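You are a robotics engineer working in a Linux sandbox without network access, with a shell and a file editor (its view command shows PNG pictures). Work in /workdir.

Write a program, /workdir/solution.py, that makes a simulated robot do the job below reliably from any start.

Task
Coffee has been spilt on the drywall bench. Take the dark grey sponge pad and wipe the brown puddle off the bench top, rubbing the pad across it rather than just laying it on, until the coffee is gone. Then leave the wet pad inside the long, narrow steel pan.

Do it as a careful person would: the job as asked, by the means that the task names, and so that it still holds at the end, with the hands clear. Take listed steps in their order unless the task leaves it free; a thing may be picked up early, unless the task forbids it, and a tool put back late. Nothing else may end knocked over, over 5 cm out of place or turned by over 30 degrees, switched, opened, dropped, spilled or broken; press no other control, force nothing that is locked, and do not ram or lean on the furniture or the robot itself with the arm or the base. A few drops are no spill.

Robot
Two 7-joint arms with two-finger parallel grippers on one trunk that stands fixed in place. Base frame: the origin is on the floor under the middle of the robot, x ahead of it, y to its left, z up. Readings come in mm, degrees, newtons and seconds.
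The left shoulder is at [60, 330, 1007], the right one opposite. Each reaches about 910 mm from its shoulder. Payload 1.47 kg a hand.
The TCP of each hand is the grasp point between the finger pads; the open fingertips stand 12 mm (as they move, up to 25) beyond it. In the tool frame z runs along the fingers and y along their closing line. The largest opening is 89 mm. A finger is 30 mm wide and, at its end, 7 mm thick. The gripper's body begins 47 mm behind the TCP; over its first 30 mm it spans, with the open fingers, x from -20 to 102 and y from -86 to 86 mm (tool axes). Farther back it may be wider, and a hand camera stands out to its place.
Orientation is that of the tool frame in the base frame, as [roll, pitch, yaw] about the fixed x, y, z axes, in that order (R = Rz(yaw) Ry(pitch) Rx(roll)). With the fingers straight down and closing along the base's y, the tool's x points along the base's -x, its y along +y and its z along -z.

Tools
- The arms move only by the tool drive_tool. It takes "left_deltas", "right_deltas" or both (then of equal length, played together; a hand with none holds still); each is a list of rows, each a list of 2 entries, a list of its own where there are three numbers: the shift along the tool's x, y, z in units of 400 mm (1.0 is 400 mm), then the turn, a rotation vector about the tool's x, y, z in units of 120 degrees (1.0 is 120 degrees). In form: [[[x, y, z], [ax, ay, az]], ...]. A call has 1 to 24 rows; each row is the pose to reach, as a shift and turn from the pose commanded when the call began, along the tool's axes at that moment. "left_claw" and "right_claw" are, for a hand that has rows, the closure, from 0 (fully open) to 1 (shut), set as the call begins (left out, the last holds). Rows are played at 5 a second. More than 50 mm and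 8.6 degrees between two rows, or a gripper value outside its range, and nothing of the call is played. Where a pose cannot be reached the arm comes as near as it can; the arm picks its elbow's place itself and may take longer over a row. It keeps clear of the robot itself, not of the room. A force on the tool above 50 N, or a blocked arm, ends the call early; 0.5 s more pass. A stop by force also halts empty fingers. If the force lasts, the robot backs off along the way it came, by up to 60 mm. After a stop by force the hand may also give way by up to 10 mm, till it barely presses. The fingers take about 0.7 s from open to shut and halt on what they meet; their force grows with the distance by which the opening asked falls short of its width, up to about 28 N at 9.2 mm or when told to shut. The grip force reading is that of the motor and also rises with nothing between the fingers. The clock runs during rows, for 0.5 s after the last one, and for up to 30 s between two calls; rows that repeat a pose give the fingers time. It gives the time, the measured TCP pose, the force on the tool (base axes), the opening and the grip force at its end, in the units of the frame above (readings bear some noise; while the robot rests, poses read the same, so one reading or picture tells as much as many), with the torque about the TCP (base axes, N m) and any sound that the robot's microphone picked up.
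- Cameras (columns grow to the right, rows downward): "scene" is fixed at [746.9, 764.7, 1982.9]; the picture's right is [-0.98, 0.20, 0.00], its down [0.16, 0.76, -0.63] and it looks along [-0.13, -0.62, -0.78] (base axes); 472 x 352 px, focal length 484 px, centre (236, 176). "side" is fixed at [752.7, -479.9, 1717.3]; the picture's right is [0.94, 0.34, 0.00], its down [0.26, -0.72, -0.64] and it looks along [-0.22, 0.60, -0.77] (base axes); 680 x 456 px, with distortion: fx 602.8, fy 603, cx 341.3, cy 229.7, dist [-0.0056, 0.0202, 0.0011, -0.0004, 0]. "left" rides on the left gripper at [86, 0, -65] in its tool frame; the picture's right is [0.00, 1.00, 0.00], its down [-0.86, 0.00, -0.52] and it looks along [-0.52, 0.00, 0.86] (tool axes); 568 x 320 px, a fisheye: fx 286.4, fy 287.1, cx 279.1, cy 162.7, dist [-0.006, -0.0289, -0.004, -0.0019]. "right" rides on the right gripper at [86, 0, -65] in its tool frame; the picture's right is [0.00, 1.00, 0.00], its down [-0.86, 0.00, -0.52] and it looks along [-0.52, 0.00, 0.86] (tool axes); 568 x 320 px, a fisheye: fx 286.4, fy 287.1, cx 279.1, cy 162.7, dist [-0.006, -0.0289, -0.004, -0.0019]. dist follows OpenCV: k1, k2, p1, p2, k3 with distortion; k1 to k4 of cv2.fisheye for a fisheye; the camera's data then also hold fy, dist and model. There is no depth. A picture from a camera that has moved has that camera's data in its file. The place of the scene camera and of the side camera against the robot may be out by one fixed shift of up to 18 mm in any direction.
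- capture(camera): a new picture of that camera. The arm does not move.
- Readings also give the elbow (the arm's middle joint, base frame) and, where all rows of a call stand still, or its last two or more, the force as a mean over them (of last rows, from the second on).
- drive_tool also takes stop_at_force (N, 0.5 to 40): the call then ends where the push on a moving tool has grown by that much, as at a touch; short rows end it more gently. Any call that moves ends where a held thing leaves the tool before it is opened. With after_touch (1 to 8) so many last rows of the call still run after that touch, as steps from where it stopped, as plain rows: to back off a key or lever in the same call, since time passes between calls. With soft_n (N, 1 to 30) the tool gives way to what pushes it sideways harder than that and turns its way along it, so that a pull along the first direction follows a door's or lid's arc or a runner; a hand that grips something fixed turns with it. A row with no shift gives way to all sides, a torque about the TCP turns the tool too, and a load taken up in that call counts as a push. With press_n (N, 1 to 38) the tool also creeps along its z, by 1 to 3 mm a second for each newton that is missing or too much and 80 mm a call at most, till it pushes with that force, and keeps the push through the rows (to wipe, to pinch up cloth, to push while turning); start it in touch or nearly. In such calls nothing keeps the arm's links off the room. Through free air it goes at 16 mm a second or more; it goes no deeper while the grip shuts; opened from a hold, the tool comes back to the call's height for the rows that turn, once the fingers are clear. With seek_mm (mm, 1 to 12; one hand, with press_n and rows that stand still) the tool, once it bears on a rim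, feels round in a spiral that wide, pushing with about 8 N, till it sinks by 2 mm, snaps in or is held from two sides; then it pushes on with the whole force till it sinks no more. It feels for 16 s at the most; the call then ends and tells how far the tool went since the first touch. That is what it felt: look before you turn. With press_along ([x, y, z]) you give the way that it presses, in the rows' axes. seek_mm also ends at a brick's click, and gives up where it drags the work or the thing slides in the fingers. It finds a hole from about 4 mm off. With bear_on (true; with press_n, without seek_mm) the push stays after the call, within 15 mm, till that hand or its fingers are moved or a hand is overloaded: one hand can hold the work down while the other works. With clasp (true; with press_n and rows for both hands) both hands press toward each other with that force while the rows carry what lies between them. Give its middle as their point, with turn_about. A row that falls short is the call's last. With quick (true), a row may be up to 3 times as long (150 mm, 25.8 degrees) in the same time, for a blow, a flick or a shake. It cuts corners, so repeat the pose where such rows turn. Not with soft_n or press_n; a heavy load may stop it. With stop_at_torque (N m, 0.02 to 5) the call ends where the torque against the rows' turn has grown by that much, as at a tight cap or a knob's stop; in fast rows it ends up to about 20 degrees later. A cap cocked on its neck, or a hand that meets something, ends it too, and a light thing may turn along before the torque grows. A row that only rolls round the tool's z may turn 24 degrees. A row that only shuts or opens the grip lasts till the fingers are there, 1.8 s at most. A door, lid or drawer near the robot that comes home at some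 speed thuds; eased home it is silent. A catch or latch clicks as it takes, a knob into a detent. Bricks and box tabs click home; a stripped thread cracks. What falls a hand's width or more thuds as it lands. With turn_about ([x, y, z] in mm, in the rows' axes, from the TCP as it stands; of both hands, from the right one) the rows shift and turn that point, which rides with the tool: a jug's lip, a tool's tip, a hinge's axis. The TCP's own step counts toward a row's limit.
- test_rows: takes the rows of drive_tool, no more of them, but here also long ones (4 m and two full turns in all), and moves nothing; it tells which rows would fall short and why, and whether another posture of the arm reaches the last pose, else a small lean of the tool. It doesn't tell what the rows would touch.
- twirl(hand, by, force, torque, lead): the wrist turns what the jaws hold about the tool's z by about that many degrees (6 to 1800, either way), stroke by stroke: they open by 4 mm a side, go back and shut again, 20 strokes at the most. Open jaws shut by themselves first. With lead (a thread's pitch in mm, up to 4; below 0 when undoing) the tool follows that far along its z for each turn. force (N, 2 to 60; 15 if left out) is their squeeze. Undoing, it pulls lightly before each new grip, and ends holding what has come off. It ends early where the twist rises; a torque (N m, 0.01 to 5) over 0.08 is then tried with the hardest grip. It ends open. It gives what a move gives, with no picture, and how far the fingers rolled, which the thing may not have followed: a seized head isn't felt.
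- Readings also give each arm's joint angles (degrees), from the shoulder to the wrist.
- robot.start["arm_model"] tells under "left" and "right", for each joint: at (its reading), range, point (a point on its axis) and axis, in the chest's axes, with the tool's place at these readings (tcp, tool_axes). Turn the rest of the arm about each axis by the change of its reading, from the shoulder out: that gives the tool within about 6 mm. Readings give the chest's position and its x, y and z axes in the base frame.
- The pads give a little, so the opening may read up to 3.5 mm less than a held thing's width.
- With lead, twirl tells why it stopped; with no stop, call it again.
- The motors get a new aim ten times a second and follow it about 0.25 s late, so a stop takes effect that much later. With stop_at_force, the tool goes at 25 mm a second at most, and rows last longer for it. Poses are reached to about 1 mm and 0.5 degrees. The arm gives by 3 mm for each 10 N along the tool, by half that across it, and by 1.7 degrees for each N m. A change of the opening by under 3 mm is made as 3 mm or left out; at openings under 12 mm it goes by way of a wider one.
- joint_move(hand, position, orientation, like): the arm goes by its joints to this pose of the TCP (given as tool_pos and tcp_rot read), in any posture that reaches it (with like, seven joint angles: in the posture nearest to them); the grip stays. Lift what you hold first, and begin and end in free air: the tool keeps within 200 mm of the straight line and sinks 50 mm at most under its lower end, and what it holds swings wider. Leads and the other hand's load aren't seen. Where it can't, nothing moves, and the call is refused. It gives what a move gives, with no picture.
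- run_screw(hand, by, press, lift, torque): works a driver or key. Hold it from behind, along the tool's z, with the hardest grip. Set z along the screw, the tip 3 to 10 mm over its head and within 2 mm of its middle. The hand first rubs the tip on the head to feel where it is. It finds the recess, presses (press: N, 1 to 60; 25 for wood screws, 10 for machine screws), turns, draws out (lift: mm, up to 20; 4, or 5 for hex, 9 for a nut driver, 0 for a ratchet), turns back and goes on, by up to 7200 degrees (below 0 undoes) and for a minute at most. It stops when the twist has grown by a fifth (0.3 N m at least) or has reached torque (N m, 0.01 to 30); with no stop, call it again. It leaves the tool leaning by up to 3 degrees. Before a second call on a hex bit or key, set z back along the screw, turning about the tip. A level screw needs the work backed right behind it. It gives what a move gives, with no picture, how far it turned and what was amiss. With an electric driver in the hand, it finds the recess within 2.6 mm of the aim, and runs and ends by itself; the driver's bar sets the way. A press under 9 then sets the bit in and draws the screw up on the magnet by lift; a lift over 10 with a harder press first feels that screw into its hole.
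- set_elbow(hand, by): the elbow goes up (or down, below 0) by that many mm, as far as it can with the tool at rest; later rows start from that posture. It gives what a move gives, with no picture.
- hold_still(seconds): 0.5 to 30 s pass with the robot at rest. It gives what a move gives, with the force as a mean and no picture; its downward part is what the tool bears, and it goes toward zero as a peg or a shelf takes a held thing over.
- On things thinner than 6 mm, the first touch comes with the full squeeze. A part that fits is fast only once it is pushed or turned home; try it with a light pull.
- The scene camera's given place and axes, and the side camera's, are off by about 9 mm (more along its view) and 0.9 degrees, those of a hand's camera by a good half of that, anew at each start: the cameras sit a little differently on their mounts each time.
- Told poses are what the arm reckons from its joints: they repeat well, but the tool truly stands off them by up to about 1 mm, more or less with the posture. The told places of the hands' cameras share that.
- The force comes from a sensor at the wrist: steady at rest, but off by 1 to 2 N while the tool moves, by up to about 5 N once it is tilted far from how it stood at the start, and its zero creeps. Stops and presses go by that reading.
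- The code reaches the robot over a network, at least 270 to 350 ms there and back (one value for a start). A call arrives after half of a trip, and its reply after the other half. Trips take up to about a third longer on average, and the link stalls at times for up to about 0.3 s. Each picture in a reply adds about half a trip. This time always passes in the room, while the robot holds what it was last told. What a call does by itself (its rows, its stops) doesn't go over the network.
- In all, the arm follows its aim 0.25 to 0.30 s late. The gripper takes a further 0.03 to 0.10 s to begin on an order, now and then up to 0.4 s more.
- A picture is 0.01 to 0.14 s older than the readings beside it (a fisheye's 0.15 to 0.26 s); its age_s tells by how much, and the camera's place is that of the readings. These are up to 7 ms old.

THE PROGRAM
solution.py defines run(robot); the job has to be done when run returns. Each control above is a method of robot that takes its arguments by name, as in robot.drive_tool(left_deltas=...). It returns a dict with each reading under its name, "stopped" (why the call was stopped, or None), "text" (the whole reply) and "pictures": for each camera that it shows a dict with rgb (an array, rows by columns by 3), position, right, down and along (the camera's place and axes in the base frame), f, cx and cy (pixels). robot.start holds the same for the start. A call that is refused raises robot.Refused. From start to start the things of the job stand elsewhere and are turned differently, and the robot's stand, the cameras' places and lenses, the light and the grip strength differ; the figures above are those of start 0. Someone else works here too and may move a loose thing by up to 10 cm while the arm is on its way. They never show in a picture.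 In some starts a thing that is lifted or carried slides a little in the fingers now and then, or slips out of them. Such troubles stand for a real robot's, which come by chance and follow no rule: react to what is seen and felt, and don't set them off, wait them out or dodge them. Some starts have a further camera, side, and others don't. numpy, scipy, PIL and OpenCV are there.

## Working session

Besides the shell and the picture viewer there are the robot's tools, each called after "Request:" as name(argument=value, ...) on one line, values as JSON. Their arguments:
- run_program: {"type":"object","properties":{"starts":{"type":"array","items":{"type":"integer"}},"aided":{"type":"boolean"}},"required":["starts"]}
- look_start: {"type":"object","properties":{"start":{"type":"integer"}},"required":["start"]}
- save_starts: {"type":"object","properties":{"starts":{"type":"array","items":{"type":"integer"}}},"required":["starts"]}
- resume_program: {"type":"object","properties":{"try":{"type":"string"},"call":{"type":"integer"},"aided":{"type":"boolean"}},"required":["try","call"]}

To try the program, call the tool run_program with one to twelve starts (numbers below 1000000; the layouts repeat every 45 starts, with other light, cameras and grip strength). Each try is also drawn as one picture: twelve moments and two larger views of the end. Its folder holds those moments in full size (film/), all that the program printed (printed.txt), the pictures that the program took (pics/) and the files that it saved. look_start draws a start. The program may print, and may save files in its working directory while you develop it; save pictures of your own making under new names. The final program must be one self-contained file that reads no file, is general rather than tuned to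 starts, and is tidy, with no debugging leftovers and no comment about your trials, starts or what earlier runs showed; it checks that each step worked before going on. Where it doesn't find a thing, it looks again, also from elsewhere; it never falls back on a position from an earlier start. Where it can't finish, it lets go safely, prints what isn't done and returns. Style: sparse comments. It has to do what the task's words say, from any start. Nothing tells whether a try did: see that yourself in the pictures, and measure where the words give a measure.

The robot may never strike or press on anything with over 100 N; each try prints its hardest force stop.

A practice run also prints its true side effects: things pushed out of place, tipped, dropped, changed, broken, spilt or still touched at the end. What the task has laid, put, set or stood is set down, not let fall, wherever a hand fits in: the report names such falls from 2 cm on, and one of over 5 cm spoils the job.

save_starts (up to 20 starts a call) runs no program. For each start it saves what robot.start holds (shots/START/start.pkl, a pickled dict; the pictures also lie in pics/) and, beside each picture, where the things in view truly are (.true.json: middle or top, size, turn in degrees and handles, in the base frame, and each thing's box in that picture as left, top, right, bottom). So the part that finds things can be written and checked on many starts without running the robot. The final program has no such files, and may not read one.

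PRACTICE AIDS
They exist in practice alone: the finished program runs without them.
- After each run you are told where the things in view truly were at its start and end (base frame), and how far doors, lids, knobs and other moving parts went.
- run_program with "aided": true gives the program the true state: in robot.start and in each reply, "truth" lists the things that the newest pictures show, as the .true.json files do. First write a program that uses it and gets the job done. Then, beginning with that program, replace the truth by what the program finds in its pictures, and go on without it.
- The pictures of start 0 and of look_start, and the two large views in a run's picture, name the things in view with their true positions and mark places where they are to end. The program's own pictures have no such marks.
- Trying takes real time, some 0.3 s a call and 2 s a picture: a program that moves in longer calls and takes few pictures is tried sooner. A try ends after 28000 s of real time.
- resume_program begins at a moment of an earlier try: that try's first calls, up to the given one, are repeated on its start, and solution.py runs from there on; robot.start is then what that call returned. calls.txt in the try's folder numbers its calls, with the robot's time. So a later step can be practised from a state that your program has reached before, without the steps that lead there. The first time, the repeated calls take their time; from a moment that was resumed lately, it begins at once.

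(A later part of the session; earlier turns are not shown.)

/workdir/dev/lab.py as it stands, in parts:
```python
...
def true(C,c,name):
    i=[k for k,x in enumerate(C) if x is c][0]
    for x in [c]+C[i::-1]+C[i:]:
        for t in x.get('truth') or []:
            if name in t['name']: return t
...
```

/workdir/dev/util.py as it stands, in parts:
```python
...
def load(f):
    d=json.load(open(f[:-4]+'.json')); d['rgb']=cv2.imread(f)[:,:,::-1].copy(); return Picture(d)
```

```bash
cd /workdir && cat dev/e7.py dev/lab.py dev/caps.py
```

```text
class Job:
    def __init__(self, robot):
        self.robot = robot
        self.readings = dict(robot.start)
        self.arms = {h: Arm(robot, h, self.readings) for h in HANDS}
        self.truth = {t["name"]: t for t in robot.start["truth"]}
        for c in robot.start["pictures"]:
            keep(c, robot.start, "start")

    def look(self, camera, tag):
        r = self.robot.capture(camera=camera)
        self.readings.update(r)
        self.truth.update({t["name"]: t for t in r["truth"]})
        log("   look", camera, tag)
        keep(camera, {**self.readings, **r}, tag)

    @property
    def sponge(self):
        t = self.truth["sanding sponge"]
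        c = np.array(t["corners"])
        a, b = c[1] - c[0] + c[2] - c[3], c[3] - c[0] + c[2] - c[1]
        long = a if np.linalg.norm(a) > np.linalg.norm(b) else b
        return np.array(t["centre"]), spin(yaw_of(long) * UP)

    @property
    def pan(self):
        t = self.truth["mud pan"]
        return np.array(t["centre"][:2] + [0]), spin(t["yaw"] * UP)

    def room(self, points):
        return room_outside(points, self.pan)

    def watch(self, arm, roll=0):
        arm.travel((np.array([550.0, -250.0 * arm.inward, 1250]), downward(0, 42, -roll * arm.inward)))

    def run(self):
        R, L = self.arms["right"], self.arms["left"]
        puddle = self.sponge[0][:2] + [-165, -50]
        coffee = puddle + lattice([-45, 0, 45], [-39, 0, 39])
        self.watch(R)
        self.watch(L, 15)
        for c in ("right", "left", "scene"):
            self.look(c, "survey")
        for _ in range(6):
            sponge = self.sponge
            grasp = plan_grasp(R, sponge, self.room)
            if grasp is None:
                behind, pull = plan_pull(R, sponge, self.room)
                over = shifted(behind, 30 * UP)
                R.grip(OPEN)
                R.travel(R.within_reach(shifted(behind, 90 * UP - 100 * unit(-pull))))
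                self.look("right", "pull")
                R.grip(36)
                if np.linalg.norm(self.sponge[0] - sponge[0]) > 5:
                    continue
                R.move(over, step=25)
                self.look("left", "pull2")
                if np.linalg.norm(self.sponge[0] - sponge[0]) > 5:
                    continue
                R.move(behind, step=10, stop_at_force=6)
                R.move(shifted(behind, pull), step=10)
                R.move(shifted(behind, pull * 0.9), shifted(behind, pull * 0.9 + 50 * UP), step=20)
                self.look("left", "pulled2")
                continue
            R.grip(OPEN)
            R.travel(R.within_reach(shifted(grasp, 80 * UP)))
            self.look("right", "hover")
            if np.linalg.norm(self.sponge[0] - sponge[0]) > 5:
                continue
            R.move(shifted(grasp, 22 * UP), step=20)
            self.look("right", "near")
            if np.linalg.norm(self.sponge[0] - sponge[0]) > 5:
                continue
            R.move(grasp, step=10, stop_at_force=6)
            R.grip(50)
            break
        held = joined(inverse(grasp), sponge)
        if held[1][0, 0] < 0:
            held = held[0], held[1] @ spin(180 * UP)
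        held = held[0], held[1] @ spin([180, 0, 0])
        log("held", held)
        level = grasp[1] @ held[1]
        self.look("right", "gripped")
        R.move(shifted(grasp, 20 * UP), R.within_reach(shifted(grasp, 70 * UP)), step=20)
        self.look("right", "lifted")
        course = plan_wipe(R, held, level, coffee, self.room)
        R.travel(shifted(course[0], 60 * UP), BENCH + 110)
        self.look("right", "prewipe")
        R.move(shifted(course[0], 12 * UP), step=25)
        R.move(course[0], step=5)
        R.move(shifted(course[0], -2 * UP), step=5)
        for part in (course[1:4], course[4:8], course[8:]):
            R.move(*[shifted(p, -2 * UP) for p in part], step=13)
        R.move(shifted(R.aim, 25 * UP), step=12)
        R.move(shifted(R.aim, 90 * UP))
        self.watch(R)
        self.look("right", "wiped")
        self.look("left", "wiped")
        held = shifted(held, [0, 0, 4.5])
        shown = np.array([540.0, -10, 1100]), downward(0, 0, -45 * R.inward)
        R.travel(joined(shown, inverse(held)))
        log("shown", shown)
        take = joined(shown, (np.array([32.0, -33 * R.inward, 0]), spin([-90 * R.inward, 0, 0])))
        L.grip(60)
        L.travel(shifted(take, -75 * take[1][:, 2]))
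        self.look("right", "shown")
        self.look("left", "shown")
        L.move(take, step=15, stop_at_force=8)
        L.grip(18)
        R.grip(82)
        R.move(shifted(R.aim, -70 * R.aim[1][:, 2]), step=15)
        self.look("left", "given")
        self.look("right", "given")
        held = joined(inverse(take), shown)
        self.watch(R, 22)
        for _ in range(4):
            pan = self.pan
            over, down = plan_set_down(L, held, pan)
            L.travel(L.within_reach(shifted(over, 60 * UP)))
            self.look("left", "panhover")
            self.look("right", "panhover")
            if np.linalg.norm(self.pan[0] - pan[0]) > 5:
                continue
            L.move(over, step=20)
            self.look("left", "panover")
            self.look("right", "panover")
            if np.linalg.norm(self.pan[0] - pan[0]) > 5:
                continue
            log("down", down[0])
            L.move(shifted(down, (down[0] - over[0]) * 0.12), step=10, stop_at_force=3)
            self.look("left", "down")
            self.look("right", "down")
            if np.linalg.norm(self.pan[0] - pan[0]) > 5:
                L.move(over, step=20)
                continue
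            L.grip(36)
            L.move(over, step=12)
            self.look("left", "released")
            break
        L.move(L.within_reach(shifted(over, 90 * UP)))
        self.look("left", "above")
        self.watch(L)
        for c in ("right", "left", "scene"):
            self.look(c, "end")


def run(robot):
    Job(robot).run()
import json,glob,pickle,time,sys,os
sys.path.insert(0,'/workdir/dev')
from caps import sheet,label
QUIET=[False]
def log(*a,level=0):
    if not QUIET[0] and not level: print(*a)
for f in ('a_base','b_arm','c_plan','d_sight'): exec(open(f'/workdir/src/{f}.py').read())
np.set_printoptions(precision=1,suppress=True,linewidth=200)
def tool_of(c,h): return np.array(c[h+'_tool_pos']),Rotation.from_euler('xyz',c[h+'_tcp_rot'],degrees=True).as_matrix()
def caps(d): return [pickle.load(open(f,'rb')) for f in sorted(glob.glob(d+'/cap_*.pkl'))]
def pick(C,cam,tag): return [c for c in C if c['camera']==cam and c['extra']==tag]
def true(C,c,name):
    i=[k for k,x in enumerate(C) if x is c][0]
    for x in [c]+C[i::-1]+C[i:]:
        for t in x.get('truth') or []:
            if name in t['name']: return t
def true_sponge(C,c):
    t=true(C,c,'sponge'); k=np.array(t['corners']); a,b=k[1]-k[0]+k[2]-k[3],k[3]-k[0]+k[2]-k[1]
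    return np.array(t['centre']),yaw_of(a if np.linalg.norm(a)>np.linalg.norm(b) else b)
def calib(C):
    out={}
    for h in HANDS:
        c=pick(C,h,'start')[0]; P=Picture(c['picture']); P.wood=P.bench_colour()
        out[h]=(mount_correction(P,tool_of(c,h)),P.wood)
    return out
G1=(np.array([17.,0,27]),np.eye(3)); G2=(np.array([-32.,0,37]),np.array([[1.,0,0],[0,0,-1],[0,1,0]]))
def pic(C,c,K):
    h=c['camera']; P=Picture(c['picture'],K[h][0] if h in K else np.zeros(6)); P.wood=K[h][1] if h in K else P.bench_colour()
    r=dict(c); r['chest position']=[0,0,1007.1]
    for n in HANDS:
        a=Arm(None,n,r)
        for pts,rad in a.spheres(n!=h): P.hide(pts,rad)
        if a.squeeze>2: P.hide(placed(placed(box(SPONGE,9),G1 if a.width>35 else G2),a.pose),8)
    return P
def vis(P,like,center,half,z,step,pose=None,size=None):
    g=plane(center,half,z,step); rgb,seen=P.sample(g); L=like(P,rgb)
    a=(rgb*(0.4+0.6*seen[...,None])).astype(np.uint8); b=np.dstack([L*255*seen,L*255*seen,L*255*seen+(1-seen)*120]).astype(np.uint8)
    if pose is not None:
        q=placed(np.array([[1,1,0],[1,-1,0],[-1,-1,0],[-1,1,0]])*[size[0]/2,size[1]/2,0],pose)
        ij=((q[:,:2]-g[0,0,:2])/step)[:,::-1]
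        for im in (a,b): cv2.polylines(im,[(ij*16).astype(np.int32)],True,(0,255,0),1,cv2.LINE_AA,4)
    return np.hstack([a[::-1,::-1],b[::-1,::-1]])
import sys,glob,pickle,cv2,numpy as np,os
def sheet(ims,cols,path='/workdir/dev/m.png'):
    W=max(i.shape[1] for i in ims); rows=[]
    for i in range(0,len(ims),cols):
        g=ims[i:i+cols]; H=max(x.shape[0] for x in g)
        r=np.zeros((H,W*cols,3),np.uint8)
        for k,x in enumerate(g): r[:x.shape[0],k*W:k*W+x.shape[1]]=x
        rows.append(r)
    cv2.imwrite(path,np.vstack(rows)[:,:,::-1])
def label(im,t):
    im=np.ascontiguousarray(im); cv2.putText(im,t,(5,16),0,0.5,(0,255,0),1,cv2.LINE_AA); return im
if __name__=='__main__':
    tags=sys.argv[2].split(','); ims=[]
    for d in sys.argv[1].split(','):
      for f in sorted(glob.glob(f'/workdir/runs/{d}/cap_*.pkl')):
        c=pickle.load(open(f,'rb'))
        if f"{c['camera']}:{c['extra']}" in tags or c['extra'] in tags or (tags==['hands'] and c['camera'] in('left','right')):
            im=c['picture']['rgb'][:,:,:3].copy(); W=int(sys.argv[4]) if len(sys.argv)>4 else 568
            im=cv2.resize(im,(W,W*im.shape[0]//im.shape[1]),interpolation=cv2.INTER_AREA if W<568 else cv2.INTER_CUBIC)
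            ims.append(label(im,f"{f.split('/')[-2]} {os.path.basename(f)[4:7]} {c['camera']} {c['extra']}"))
    sheet(ims,int(sys.argv[3]))
```

View /workdir/start0/pics/000_scene.png

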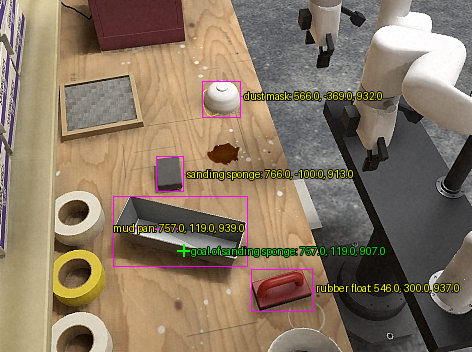

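```bash
cd /workdir && ls runs | tr '\n' ' '; ls runs/012_* | head -50; cat runs/012_*20*/log.txt 2>/dev/null | head -120; nproc; free -g
```

```text
003_start5 004_start5 005_start17 006_start26 007_start26 008_start1 009_start14 010_start0 010_start14 011_start1 011_start15 011_start17 011_start2 011_start28 011_start29 011_start3 011_start4 011_start6 011_start7 011_start8 011_start9 012_start10 012_start11 012_start12 012_start13 012_start16 012_start18 012_start19 012_start20 012_start21 012_start22 012_start23 012_start5 runs/012_start10:
calls.txt
cap_001_scene.pkl
cap_002_right.pkl
cap_003_left.pkl
cap_004_side.pkl
cap_005_right.pkl
cap_006_left.pkl
cap_007_scene.pkl
cap_008_right.pkl
cap_009_right.pkl
cap_010_right.pkl
cap_011_right.pkl
cap_012_right.pkl
cap_013_right.pkl
cap_014_left.pkl
cap_015_right.pkl
cap_016_left.pkl
cap_017_left.pkl
cap_018_right.pkl
cap_019_left.pkl
cap_020_right.pkl
cap_021_left.pkl
cap_022_right.pkl
cap_023_left.pkl
cap_024_right.pkl
cap_025_left.pkl
cap_026_left.pkl
cap_027_right.pkl
cap_028_left.pkl
cap_029_scene.pkl
film
film.png
log.txt
pics
printed.txt
solution.py

runs/012_start11:
calls.txt
cap_001_scene.pkl
cap_002_right.pkl
cap_003_left.pkl
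cap_004_side.pkl
cap_005_right.pkl
cap_006_left.pkl
cap_007_scene.pkl
cap_008_right.pkl
cap_009_right.pkl
cap_010_right.pkl
      true sponge [766.0, -200.0, 913.0] [[736.0, -150.0, 912.0], [732.0, -247.0, 915.0], [796.0, -250.0, 915.0], [800.0, -153.0, 915.0]] 926.0
      true pan [677.0, 17.0, 939.0] 11.0
      true sponge [766.0, -200.0, 913.0] [[736.0, -150.0, 912.0], [732.0, -247.0, 915.0], [796.0, -250.0, 915.0], [800.0, -153.0, 915.0]] 926.0
      true pan [677.0, 17.0, 939.0] 11.0
      true sponge [766.0, -200.0, 913.0] [[736.0, -150.0, 912.0], [732.0, -247.0, 915.0], [796.0, -250.0, 915.0], [800.0, -153.0, 915.0]] 926.0
      true pan [677.0, 17.0, 939.0] 11.0
      true sponge [766.0, -200.0, 913.0] [[736.0, -150.0, 912.0], [732.0, -247.0, 915.0], [796.0, -250.0, 915.0], [800.0, -153.0, 915.0]] 926.0
      true pan [677.0, 17.0, 939.0] 11.0
right [ 513. -240. 1245.] [ -0. -34.  32.] F [-0.2 -0.5  0.2] w 88.9 g 0.0 t 5.5  
right [ 550. -251. 1250.] [  0. -42.  -0.] F [ 0.3 -0.3 -0.1] w 88.9 g 0.0 t 7.6  
left [ 521.  218. 1241.] [-14. -34. -37.] F [-0.2  0.4  0.8] w 88.9 g 0.0 t 13.3  
left [ 550.  250. 1250.] [-17. -41.  -6.] F [-0.4  0.3  1.2] w 88.9 g 0.0 t 15.3  
   look right survey
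      true sponge [766.0, -200.0, 913.0] [[736.0, -150.0, 912.0], [732.0, -247.0, 915.0], [796.0, -250.0, 915.0], [800.0, -153.0, 915.0]] 926.0
      true pan [677.0, 17.0, 939.0] 11.0
   look left survey
      true sponge [766.0, -200.0, 913.0] [[736.0, -150.0, 912.0], [732.0, -247.0, 915.0], [796.0, -250.0, 915.0], [800.0, -153.0, 915.0]] 926.0
      true pan [677.0, 17.0, 939.0] 11.0
   look scene survey
      true sponge [766.0, -200.0, 913.0] [[736.0, -150.0, 912.0], [732.0, -247.0, 915.0], [796.0, -250.0, 915.0], [800.0, -153.0, 915.0]] 926.0
      true pan [677.0, 17.0, 939.0] 11.0
right [ 550. -250. 1250.] [ -0. -42.   0.] F [ 0.3 -0.2  0.2] w 88.9 g 0.0 t 18.4  
right [ 747. -221. 1011.] [-0. -6. 87.] F [ 0.3 -0.4  0.3] w 88.9 g 0.1 t 23.2  
   look right hover
      true sponge [766.0, -200.0, 913.0] [[736.0, -150.0, 912.0], [732.0, -247.0, 915.0], [796.0, -250.0, 915.0], [800.0, -153.0, 915.0]] 926.0
      true pan [677.0, 17.0, 939.0] 11.0
right [ 764. -217.  953.] [-0. -6. 87.] F [0.1 0.1 0.4] w 88.9 g 0.0 t 25.3  
   look right near
      true sponge [766.0, -200.0, 913.0] [[736.0, -150.0, 912.0], [732.0, -247.0, 915.0], [796.0, -250.0, 915.0], [800.0, -153.0, 915.0]] 926.0
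      true pan [677.0, 17.0, 939.0] 11.0
right [ 764. -218.  931.] [-0. -6. 87.] F [ 0.1 -0.2  0.1] w 88.9 g 0.2 t 27.7  
right [ 764. -217.  932.] [-0. -6. 87.] F [ 0.  -0.1  2.8] w 52.4 g 5.6 t 29.7  
held (array([17. , -0.4, 17.9]), array([[ 1. , -0. , -0. ],
       [ 0. ,  1. , -0.1],
       [ 0. ,  0.1,  1. ]]))
   look right gripped
      true sponge [768.0, -200.0, 913.0] [[737.0, -151.0, 912.0], [735.0, -246.0, 914.0], [796.0, -248.0, 915.0], [802.0, -153.0, 915.0]] 926.0
      true pan [677.0, 17.0, 939.0] 11.0
right [ 751. -220. 1001.] [-0. -6. 87.] F [0.1 0.1 0.9] w 51.7 g 3.9 t 32.2  
   look right lifted
      true sponge [755.0, -203.0, 977.0] [[724.0, -153.0, 975.0], [721.0, -247.0, 969.0], [785.0, -250.0, 968.0], [789.0, -156.0, 978.0]] 992.0
      true pan [677.0, 17.0, 939.0] 11.0
right [ 552. -265.  991.] [-0. -6. 87.] F [-0.1  0.   0.4] w 51.7 g 3.9 t 35.1  
   look right prewipe
      true sponge [556.0, -248.0, 966.0] [[526.0, -199.0, 965.0], [522.0, -293.0, 959.0], [587.0, -296.0, 958.0], [590.0, -202.0, 967.0]] 981.0
      true pan [677.0, 17.0, 939.0] 11.0
right [ 552. -266.  943.] [-0. -6. 87.] F [ 0.3 -0.3  0.1] w 51.7 g 3.8 t 36.9  
right [ 553. -265.  933.] [-0. -6. 87.] F [-0.1 -0.4  3.4] w 52.4 g 4.9 t 38.3  
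right [ 553. -265.  932.] [-0. -6. 87.] F [-0.1 -0.3  4.3] w 52.4 g 5.5 t 39.4  
right [ 655. -269.  930.] [-0. -6. 87.] F [-2.1 -0.1  3.6] w 52.4 g 5.6 t 45.1  
right [ 681. -270.  930.] [-0. -6. 87.] F [-2.1 -0.1  3.8] w 52.4 g 5.3 t 46.3  
right [ 656. -246.  930.] [-0. -6. 87.] F [-2.  -0.3  3.5] w 52.4 g 4.9 t 52.0  
right [ 617. -291.  930.] [-0. -6. 87.] F [-2.1 -0.2  3.3] w 52.4 g 5.4 t 57.6  
right [ 679. -294.  930.] [-0. -6. 87.] F [-2.5 -0.6  4.2] w 52.4 g 5.3 t 59.5  
right [ 655. -270.  930.] [-0. -6. 87.] F [-2.1 -0.1  3.3] w 52.4 g 5.1 t 65.2  
right [ 600. -268.  931.] [-0. -6. 87.] F [ 2.4 -0.1  3.6] w 52.4 g 4.9 t 67.8  
right [ 599. -267.  954.] [-0. -6. 87.] F [ 0.2 -0.3 -0.1] w 51.7 g 3.8 t 69.3  
right [ 599. -267. 1044.] [-0. -6. 87.] F [ 0.  -0.2 -0.2] w 51.7 g 4.2 t 70.7  
right [ 550. -250. 1251.] [  0. -42.   0.] F [ 0.4 -0.3  0. ] w 51.7 g 4.0 t 75.2  
   look right wiped
      true sponge [579.0, -250.0, 1243.0] [[619.0, -217.0, 1269.0], [532.0, -224.0, 1224.0], [537.0, -279.0, 1219.0], [623.0, -281.0, 1263.0]] 1285.0
      true pan [677.0, 17.0, 939.0] 11.0
   look left wiped
      true sponge [579.0, -250.0, 1243.0] [[619.0, -217.0, 1269.0], [532.0, -224.0, 1224.0], [537.0, -279.0, 1218.0], [623.0, -281.0, 1263.0]] 1285.0
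      true pan [677.0, 17.0, 939.0] 11.0
right [ 523.  -24. 1118.] [39.  0. -0.] F [-0.1 -0.2 -0.1] w 51.7 g 3.9 t 79.0  
shown (array([ 540.,  -10., 1100.]), array([[ 1. ,  0. ,  0. ],
       [ 0. , -0.7,  0.7],
       [ 0. , -0.7, -0.7]]))
left [ 550.  250. 1250.] [-16. -41.  -6.] F [-0.2  0.2  1.3] w 60.0 g 0.0 t 80.8  
left [ 572.   66. 1176.] [-45.   0.   0.] F [-1.2  2.4  0.4] w 60.0 g 0.1 t 83.5  
   look right shown
      true sponge [540.0, -10.0, 1097.0] [[588.0, 20.0, 1112.0], [494.0, 18.0, 1115.0], [492.0, -37.0, 1086.0], [587.0, -39.0, 1082.0]] 1128.0
      true pan [677.0, 17.0, 939.0] 11.0
   look left shown
      true sponge [540.0, -10.0, 1097.0] [[588.0, 20.0, 1112.0], [494.0, 18.0, 1115.0], [492.0, -37.0, 1086.0], [587.0, -39.0, 1082.0]] 1128.0
      true pan [677.0, 17.0, 939.0] 11.0
left [ 572.   13. 1124.] [-45.   0.   0.] F [-1.4  2.5  0.8] w 60.0 g 0.1 t 88.4  
left [ 572.   13. 1124.] [-45.  -0.  -0.] F [-0.9  2.7  0.5] w 20.5 g 4.9 t 90.5  
right [ 523.  -25. 1117.] [39. -0.  0.] F [ 0.1 -0.2  0.2] w 82.1 g 0.1 t 92.3  
right [ 523.  -69. 1172.] [39. -0. -0.] F [ 0.2 -0.1  0.1] w 82.1 g 0.0 t 94.2  
   look left given
      true sponge [541.0, -11.0, 1096.0] [[588.0, 18.0, 1114.0], [492.0, 18.0, 1110.0], [494.0, -39.0, 1077.0], [589.0, -40.0, 1082.0]] 1128.0
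      true pan [677.0, 17.0, 939.0] 11.0
   look right given
      true sponge [541.0, -11.0, 1096.0] [[588.0, 18.0, 1114.0], [492.0, 18.0, 1110.0], [494.0, -39.0, 1077.0], [589.0, -40.0, 1082.0]] 1128.0
      true pan [677.0, 17.0, 939.0] 11.0
right [ 550. -250. 1250.] [ 24. -40.   8.] F [0.2 0.  0.1] w 81.7 g 0.1 t 97.8  
left [ 610.   26. 1126.] [ 1. -6. 11.] F [ 0.1  0.1 -0.1] w 20.1 g 4.0 t 100.7  
   look left panhover
      true sponge [583.0, 22.0, 1086.0] [[631.0, 44.0, 1062.0], [531.0, 22.0, 1101.0], [534.0, 0.0, 1109.0], [634.0, 21.0, 1073.0]] 1126.0
      true pan [677.0, 17.0, 939.0] 11.0
   look right panhover
      true sponge [583.0, 22.0, 1086.0] [[631.0, 44.0, 1062.0], [531.0, 22.0, 1102.0], [534.0, 0.0, 1110.0], [634.0, 21.0, 1073.0]] 1126.0
      true pan [677.0, 17.0, 939.0] 11.0
left [ 640.   10. 1065.] [ 1. -6. 11.] F [ 0.3  0.1 -0.5] w 20.1 g 4.1 t 103.5  
   look left panover
      true sponge [613.0, 6.0, 1025.0] [[661.0, 27.0, 1001.0], [561.0, 6.0, 1041.0], [564.0, -16.0, 1049.0], [664.0, 5.0, 1013.0]] 1065.0
      true pan [677.0, 17.0, 939.0] 11.0
   look right panover
      true sponge [613.0, 6.0, 1026.0] [[660.0, 27.0, 1001.0], [561.0, 6.0, 1041.0], [564.0, -16.0, 1049.0], [664.0, 5.0, 1013.0]] 1065.0
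      true pan [677.0, 17.0, 939.0] 11.0
down [648.4  11.4 979.2]
left [650.  12. 971.] [ 1. -6. 11.] F [0.8 0.5 2.2] w 20.5 g 4.6 t 109.7 stopped in row 10 (left hand): the force on the tool changed by as much as was asked; the commanded pose now lies on the row's line, as far along as the tool got ["left joints allow a turn about the tool's z of: [230.0, -140.0]", "stopped in row 10 (left hand): the force on the tool changed by as much as was asked; the commanded pose now lies on the row's line, as far along as the tool got"]
   look left down
      true sponge [621.0, 7.0, 937.0] [[667.0, 29.0, 916.0], [572.0, 11.0, 916.0], [576.0, -13.0, 955.0], [671.0, 6.0, 928.0]] 971.0
      true pan [677.0, 17.0, 939.0] 11.0
   look right down
      true sponge [621.0, 7.0, 937.0] [[667.0, 29.0, 916.0], [572.0, 11.0, 916.0], [576.0, -13.0, 955.0], [671.0, 6.0, 928.0]] 971.0
      true pan [677.0, 17.0, 939.0] 11.0
left [649.  11. 970.] [ 1. -6. 11.] F [0.3 0.2 0. ] w 36.5 g 0.1 t 112.5  
left [ 638.   10. 1064.] [ 1. -6. 11.] F [0.3 0.1 0.1] w 36.5 g 0.1 t 114.9  
   look left released
      true sponge [622.0, 10.0, 938.0] [[667.0, 29.0, 930.0], [572.0, 12.0, 946.0], [576.0, -10.0, 930.0], [671.0, 7.0, 919.0]] 972.0
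      true pan [677.0, 17.0, 939.0] 11.0
left [ 590.   36. 1154.] [ 1. -6. 11.] F [ 0.4  0.2 -0.6] w 36.5 g 0.1 t 117.0  
   look left above
      true sponge [622.0, 10.0, 938.0] [[667.0, 29.0, 930.0], [572.0, 12.0, 946.0], [576.0, -10.0, 930.0], [671.0, 7.0, 919.0]] 972.0
      true pan [677.0, 17.0, 939.0] 11.0
left [ 548.  250. 1249.] [  0. -42.  -0.] F [ 0.4 -0.7  1.2] w 36.5 g 0.1 t 120.2  
2
               total        used        free      shared  buff/cache   available
Mem:               3           0           3           0           0           3
Swap:              0           0           0
```

```bash
cd /workdir && grep -h "\[.left joints\|\[.right joints\|\[\"" runs/*/log.txt | grep -v "changed by as much" | cut -c1-600 | head -20; echo; python3 - <<'E'
import json,glob
for s in range(45):
    f=glob.glob(f'shots/{s}/pics/*scene*.true.json')+glob.glob(f'shots/{s}/*scene*.true.json')
    if not f: continue
    t=json.load(open(f[0]))
    t=t if isinstance(t,list) else t.get('things',t)
    print(s,[(x['name'][:6],x['centre'][:2],x.get('yaw')) for x in t])
E
```

```text
0 [('sandin', [766.0, -100.0], None), ('mud pa', [757.0, 119.0], 153.0), ('rubber', [546.0, 300.0], 5.0), ('dust m', [566.0, -369.0], -90.0)]
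1 [('sandin', [766.0, -150.0], None), ('mud pa', [754.0, 181.0], -71.0), ('rubber', [546.0, 250.0], 5.0)]
2 [('sandin', [816.0, -100.0], None), ('mud pa', [781.0, 184.0], 103.0), ('rubber', [596.0, 300.0], 5.0), ('dust m', [562.0, -400.0], -90.0)]
3 [('sandin', [766.0, -150.0], None), ('mud pa', [593.0, -17.0], -170.0)]
4 [('sandin', [816.0, -200.0], None), ('mud pa', [831.0, 110.0], 119.0), ('rubber', [596.0, 200.0], 5.0)]
5 [('sandin', [766.0, -200.0], None), ('mud pa', [760.0, 90.0], 91.0), ('rubber', [546.0, 200.0], 5.0), ('dust m', [523.0, -500.0], -90.0)]
6 [('sandin', [766.0, -100.0], None), ('mud pa', [754.0, 126.0], -101.0)]
7 [('sandin', [766.0, -150.0], None), ('mud pa', [586.0, 20.0], 24.0), ('rubber', [546.0, 250.0], 5.0)]
8 [('sandin', [816.0, -150.0], None), ('mud pa', [531.0, 0.0], -86.0), ('rubber', [596.0, 250.0], 5.0), ('dust m', [521.0, -450.0], -90.0)]
9 [('sandin', [766.0, -150.0], None), ('mud pa', [690.0, 68.0], -165.0), ('rubber', [546.0, 250.0], 5.0)]
10 [('sandin', [766.0, -150.0], None), ('mud pa', [729.0, 270.0], 86.0), ('rubber', [546.0, 250.0], 5.0), ('joint ', [566.0, 470.0], -90.0)]
11 [('sandin', [766.0, -150.0], None), ('mud pa', [736.0, 181.0], -98.0), ('rubber', [546.0, 250.0], 5.0)]
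12 [('sandin', [766.0, -150.0], None), ('mud pa', [743.0, 121.0], -81.0), ('rubber', [546.0, 250.0], 5.0)]
13 [('sandin', [766.0, -150.0], None), ('mud pa', [770.0, 242.0], 111.0), ('rubber', [546.0, 250.0], 5.0)]
14 [('sandin', [816.0, -100.0], None), ('mud pa', [850.0, 209.0], -85.0), ('rubber', [596.0, 300.0], 5.0)]
15 [('sandin', [766.0, -100.0], None), ('mud pa', [830.0, 147.0], -98.0), ('dust m', [566.0, -350.0], -90.0)]
16 [('sandin', [766.0, -100.0], None), ('mud pa', [709.0, 109.0], -13.0), ('rubber', [546.0, 300.0], 5.0)]
17 [('sandin', [766.0, -200.0], None), ('mud pa', [631.0, 2.0], -14.0), ('rubber', [546.0, 200.0], 5.0)]
18 [('sandin', [766.0, -100.0], None), ('mud pa', [808.0, 118.0], -96.0), ('dust m', [488.0, -400.0], -90.0)]
19 [('sandin', [766.0, -100.0], None), ('mud pa', [718.0, 194.0], 100.0), ('dust m', [566.0, -342.0], -90.0)]
20 [('sandin', [766.0, -200.0], None), ('mud pa', [677.0, 17.0], 11.0), ('rubber', [546.0, 200.0], 5.0), ('dust m', [477.0, -500.0], -90.0)]
21 [('sandin', [766.0, -150.0], None), ('mud pa', [734.0, -2.0], -164.0), ('rubber', [546.0, 250.0], 5.0)]
22 [('sandin', [766.0, -200.0], None), ('mud pa', [678.0, -24.0], 2.0), ('rubber', [546.0, 200.0], 5.0)]
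23 [('sandin', [766.0, -200.0], None), ('mud pa', [733.0, 106.0], 105.0), ('rubber', [546.0, 200.0], 5.0)]
24 [('sandin', [816.0, -150.0], None), ('mud pa', [660.0, 38.0], 143.0), ('rubber', [596.0, 250.0], 5.0)]
25 [('sandin', [766.0, -150.0], None), ('mud pa', [689.0, 201.0], 88.0)]
26 [('sandin', [766.0, -150.0], None), ('mud pa', [616.0, 17.0], 167.0), ('rubber', [546.0, 250.0], 5.0), ('dust m', [525.0, -450.0], -90.0)]
27 [('sandin', [766.0, -150.0], None), ('mud pa', [751.0, 106.0], 71.0), ('rubber', [546.0, 250.0], 5.0)]
28 [('sandin', [816.0, -200.0], None), ('mud pa', [813.0, 6.0], -174.0), ('rubber', [596.0, 200.0], 5.0)]
29 [('sandin', [816.0, -150.0], None), ('mud pa', [856.0, 276.0], -115.0), ('rubber', [596.0, 250.0], 5.0), ('dust m', [616.0, -385.0], -90.0)]
```

```bash
cd /workdir && python3 dev/caps.py '012_start20' hands 4 480
```

```text
(no output)
```

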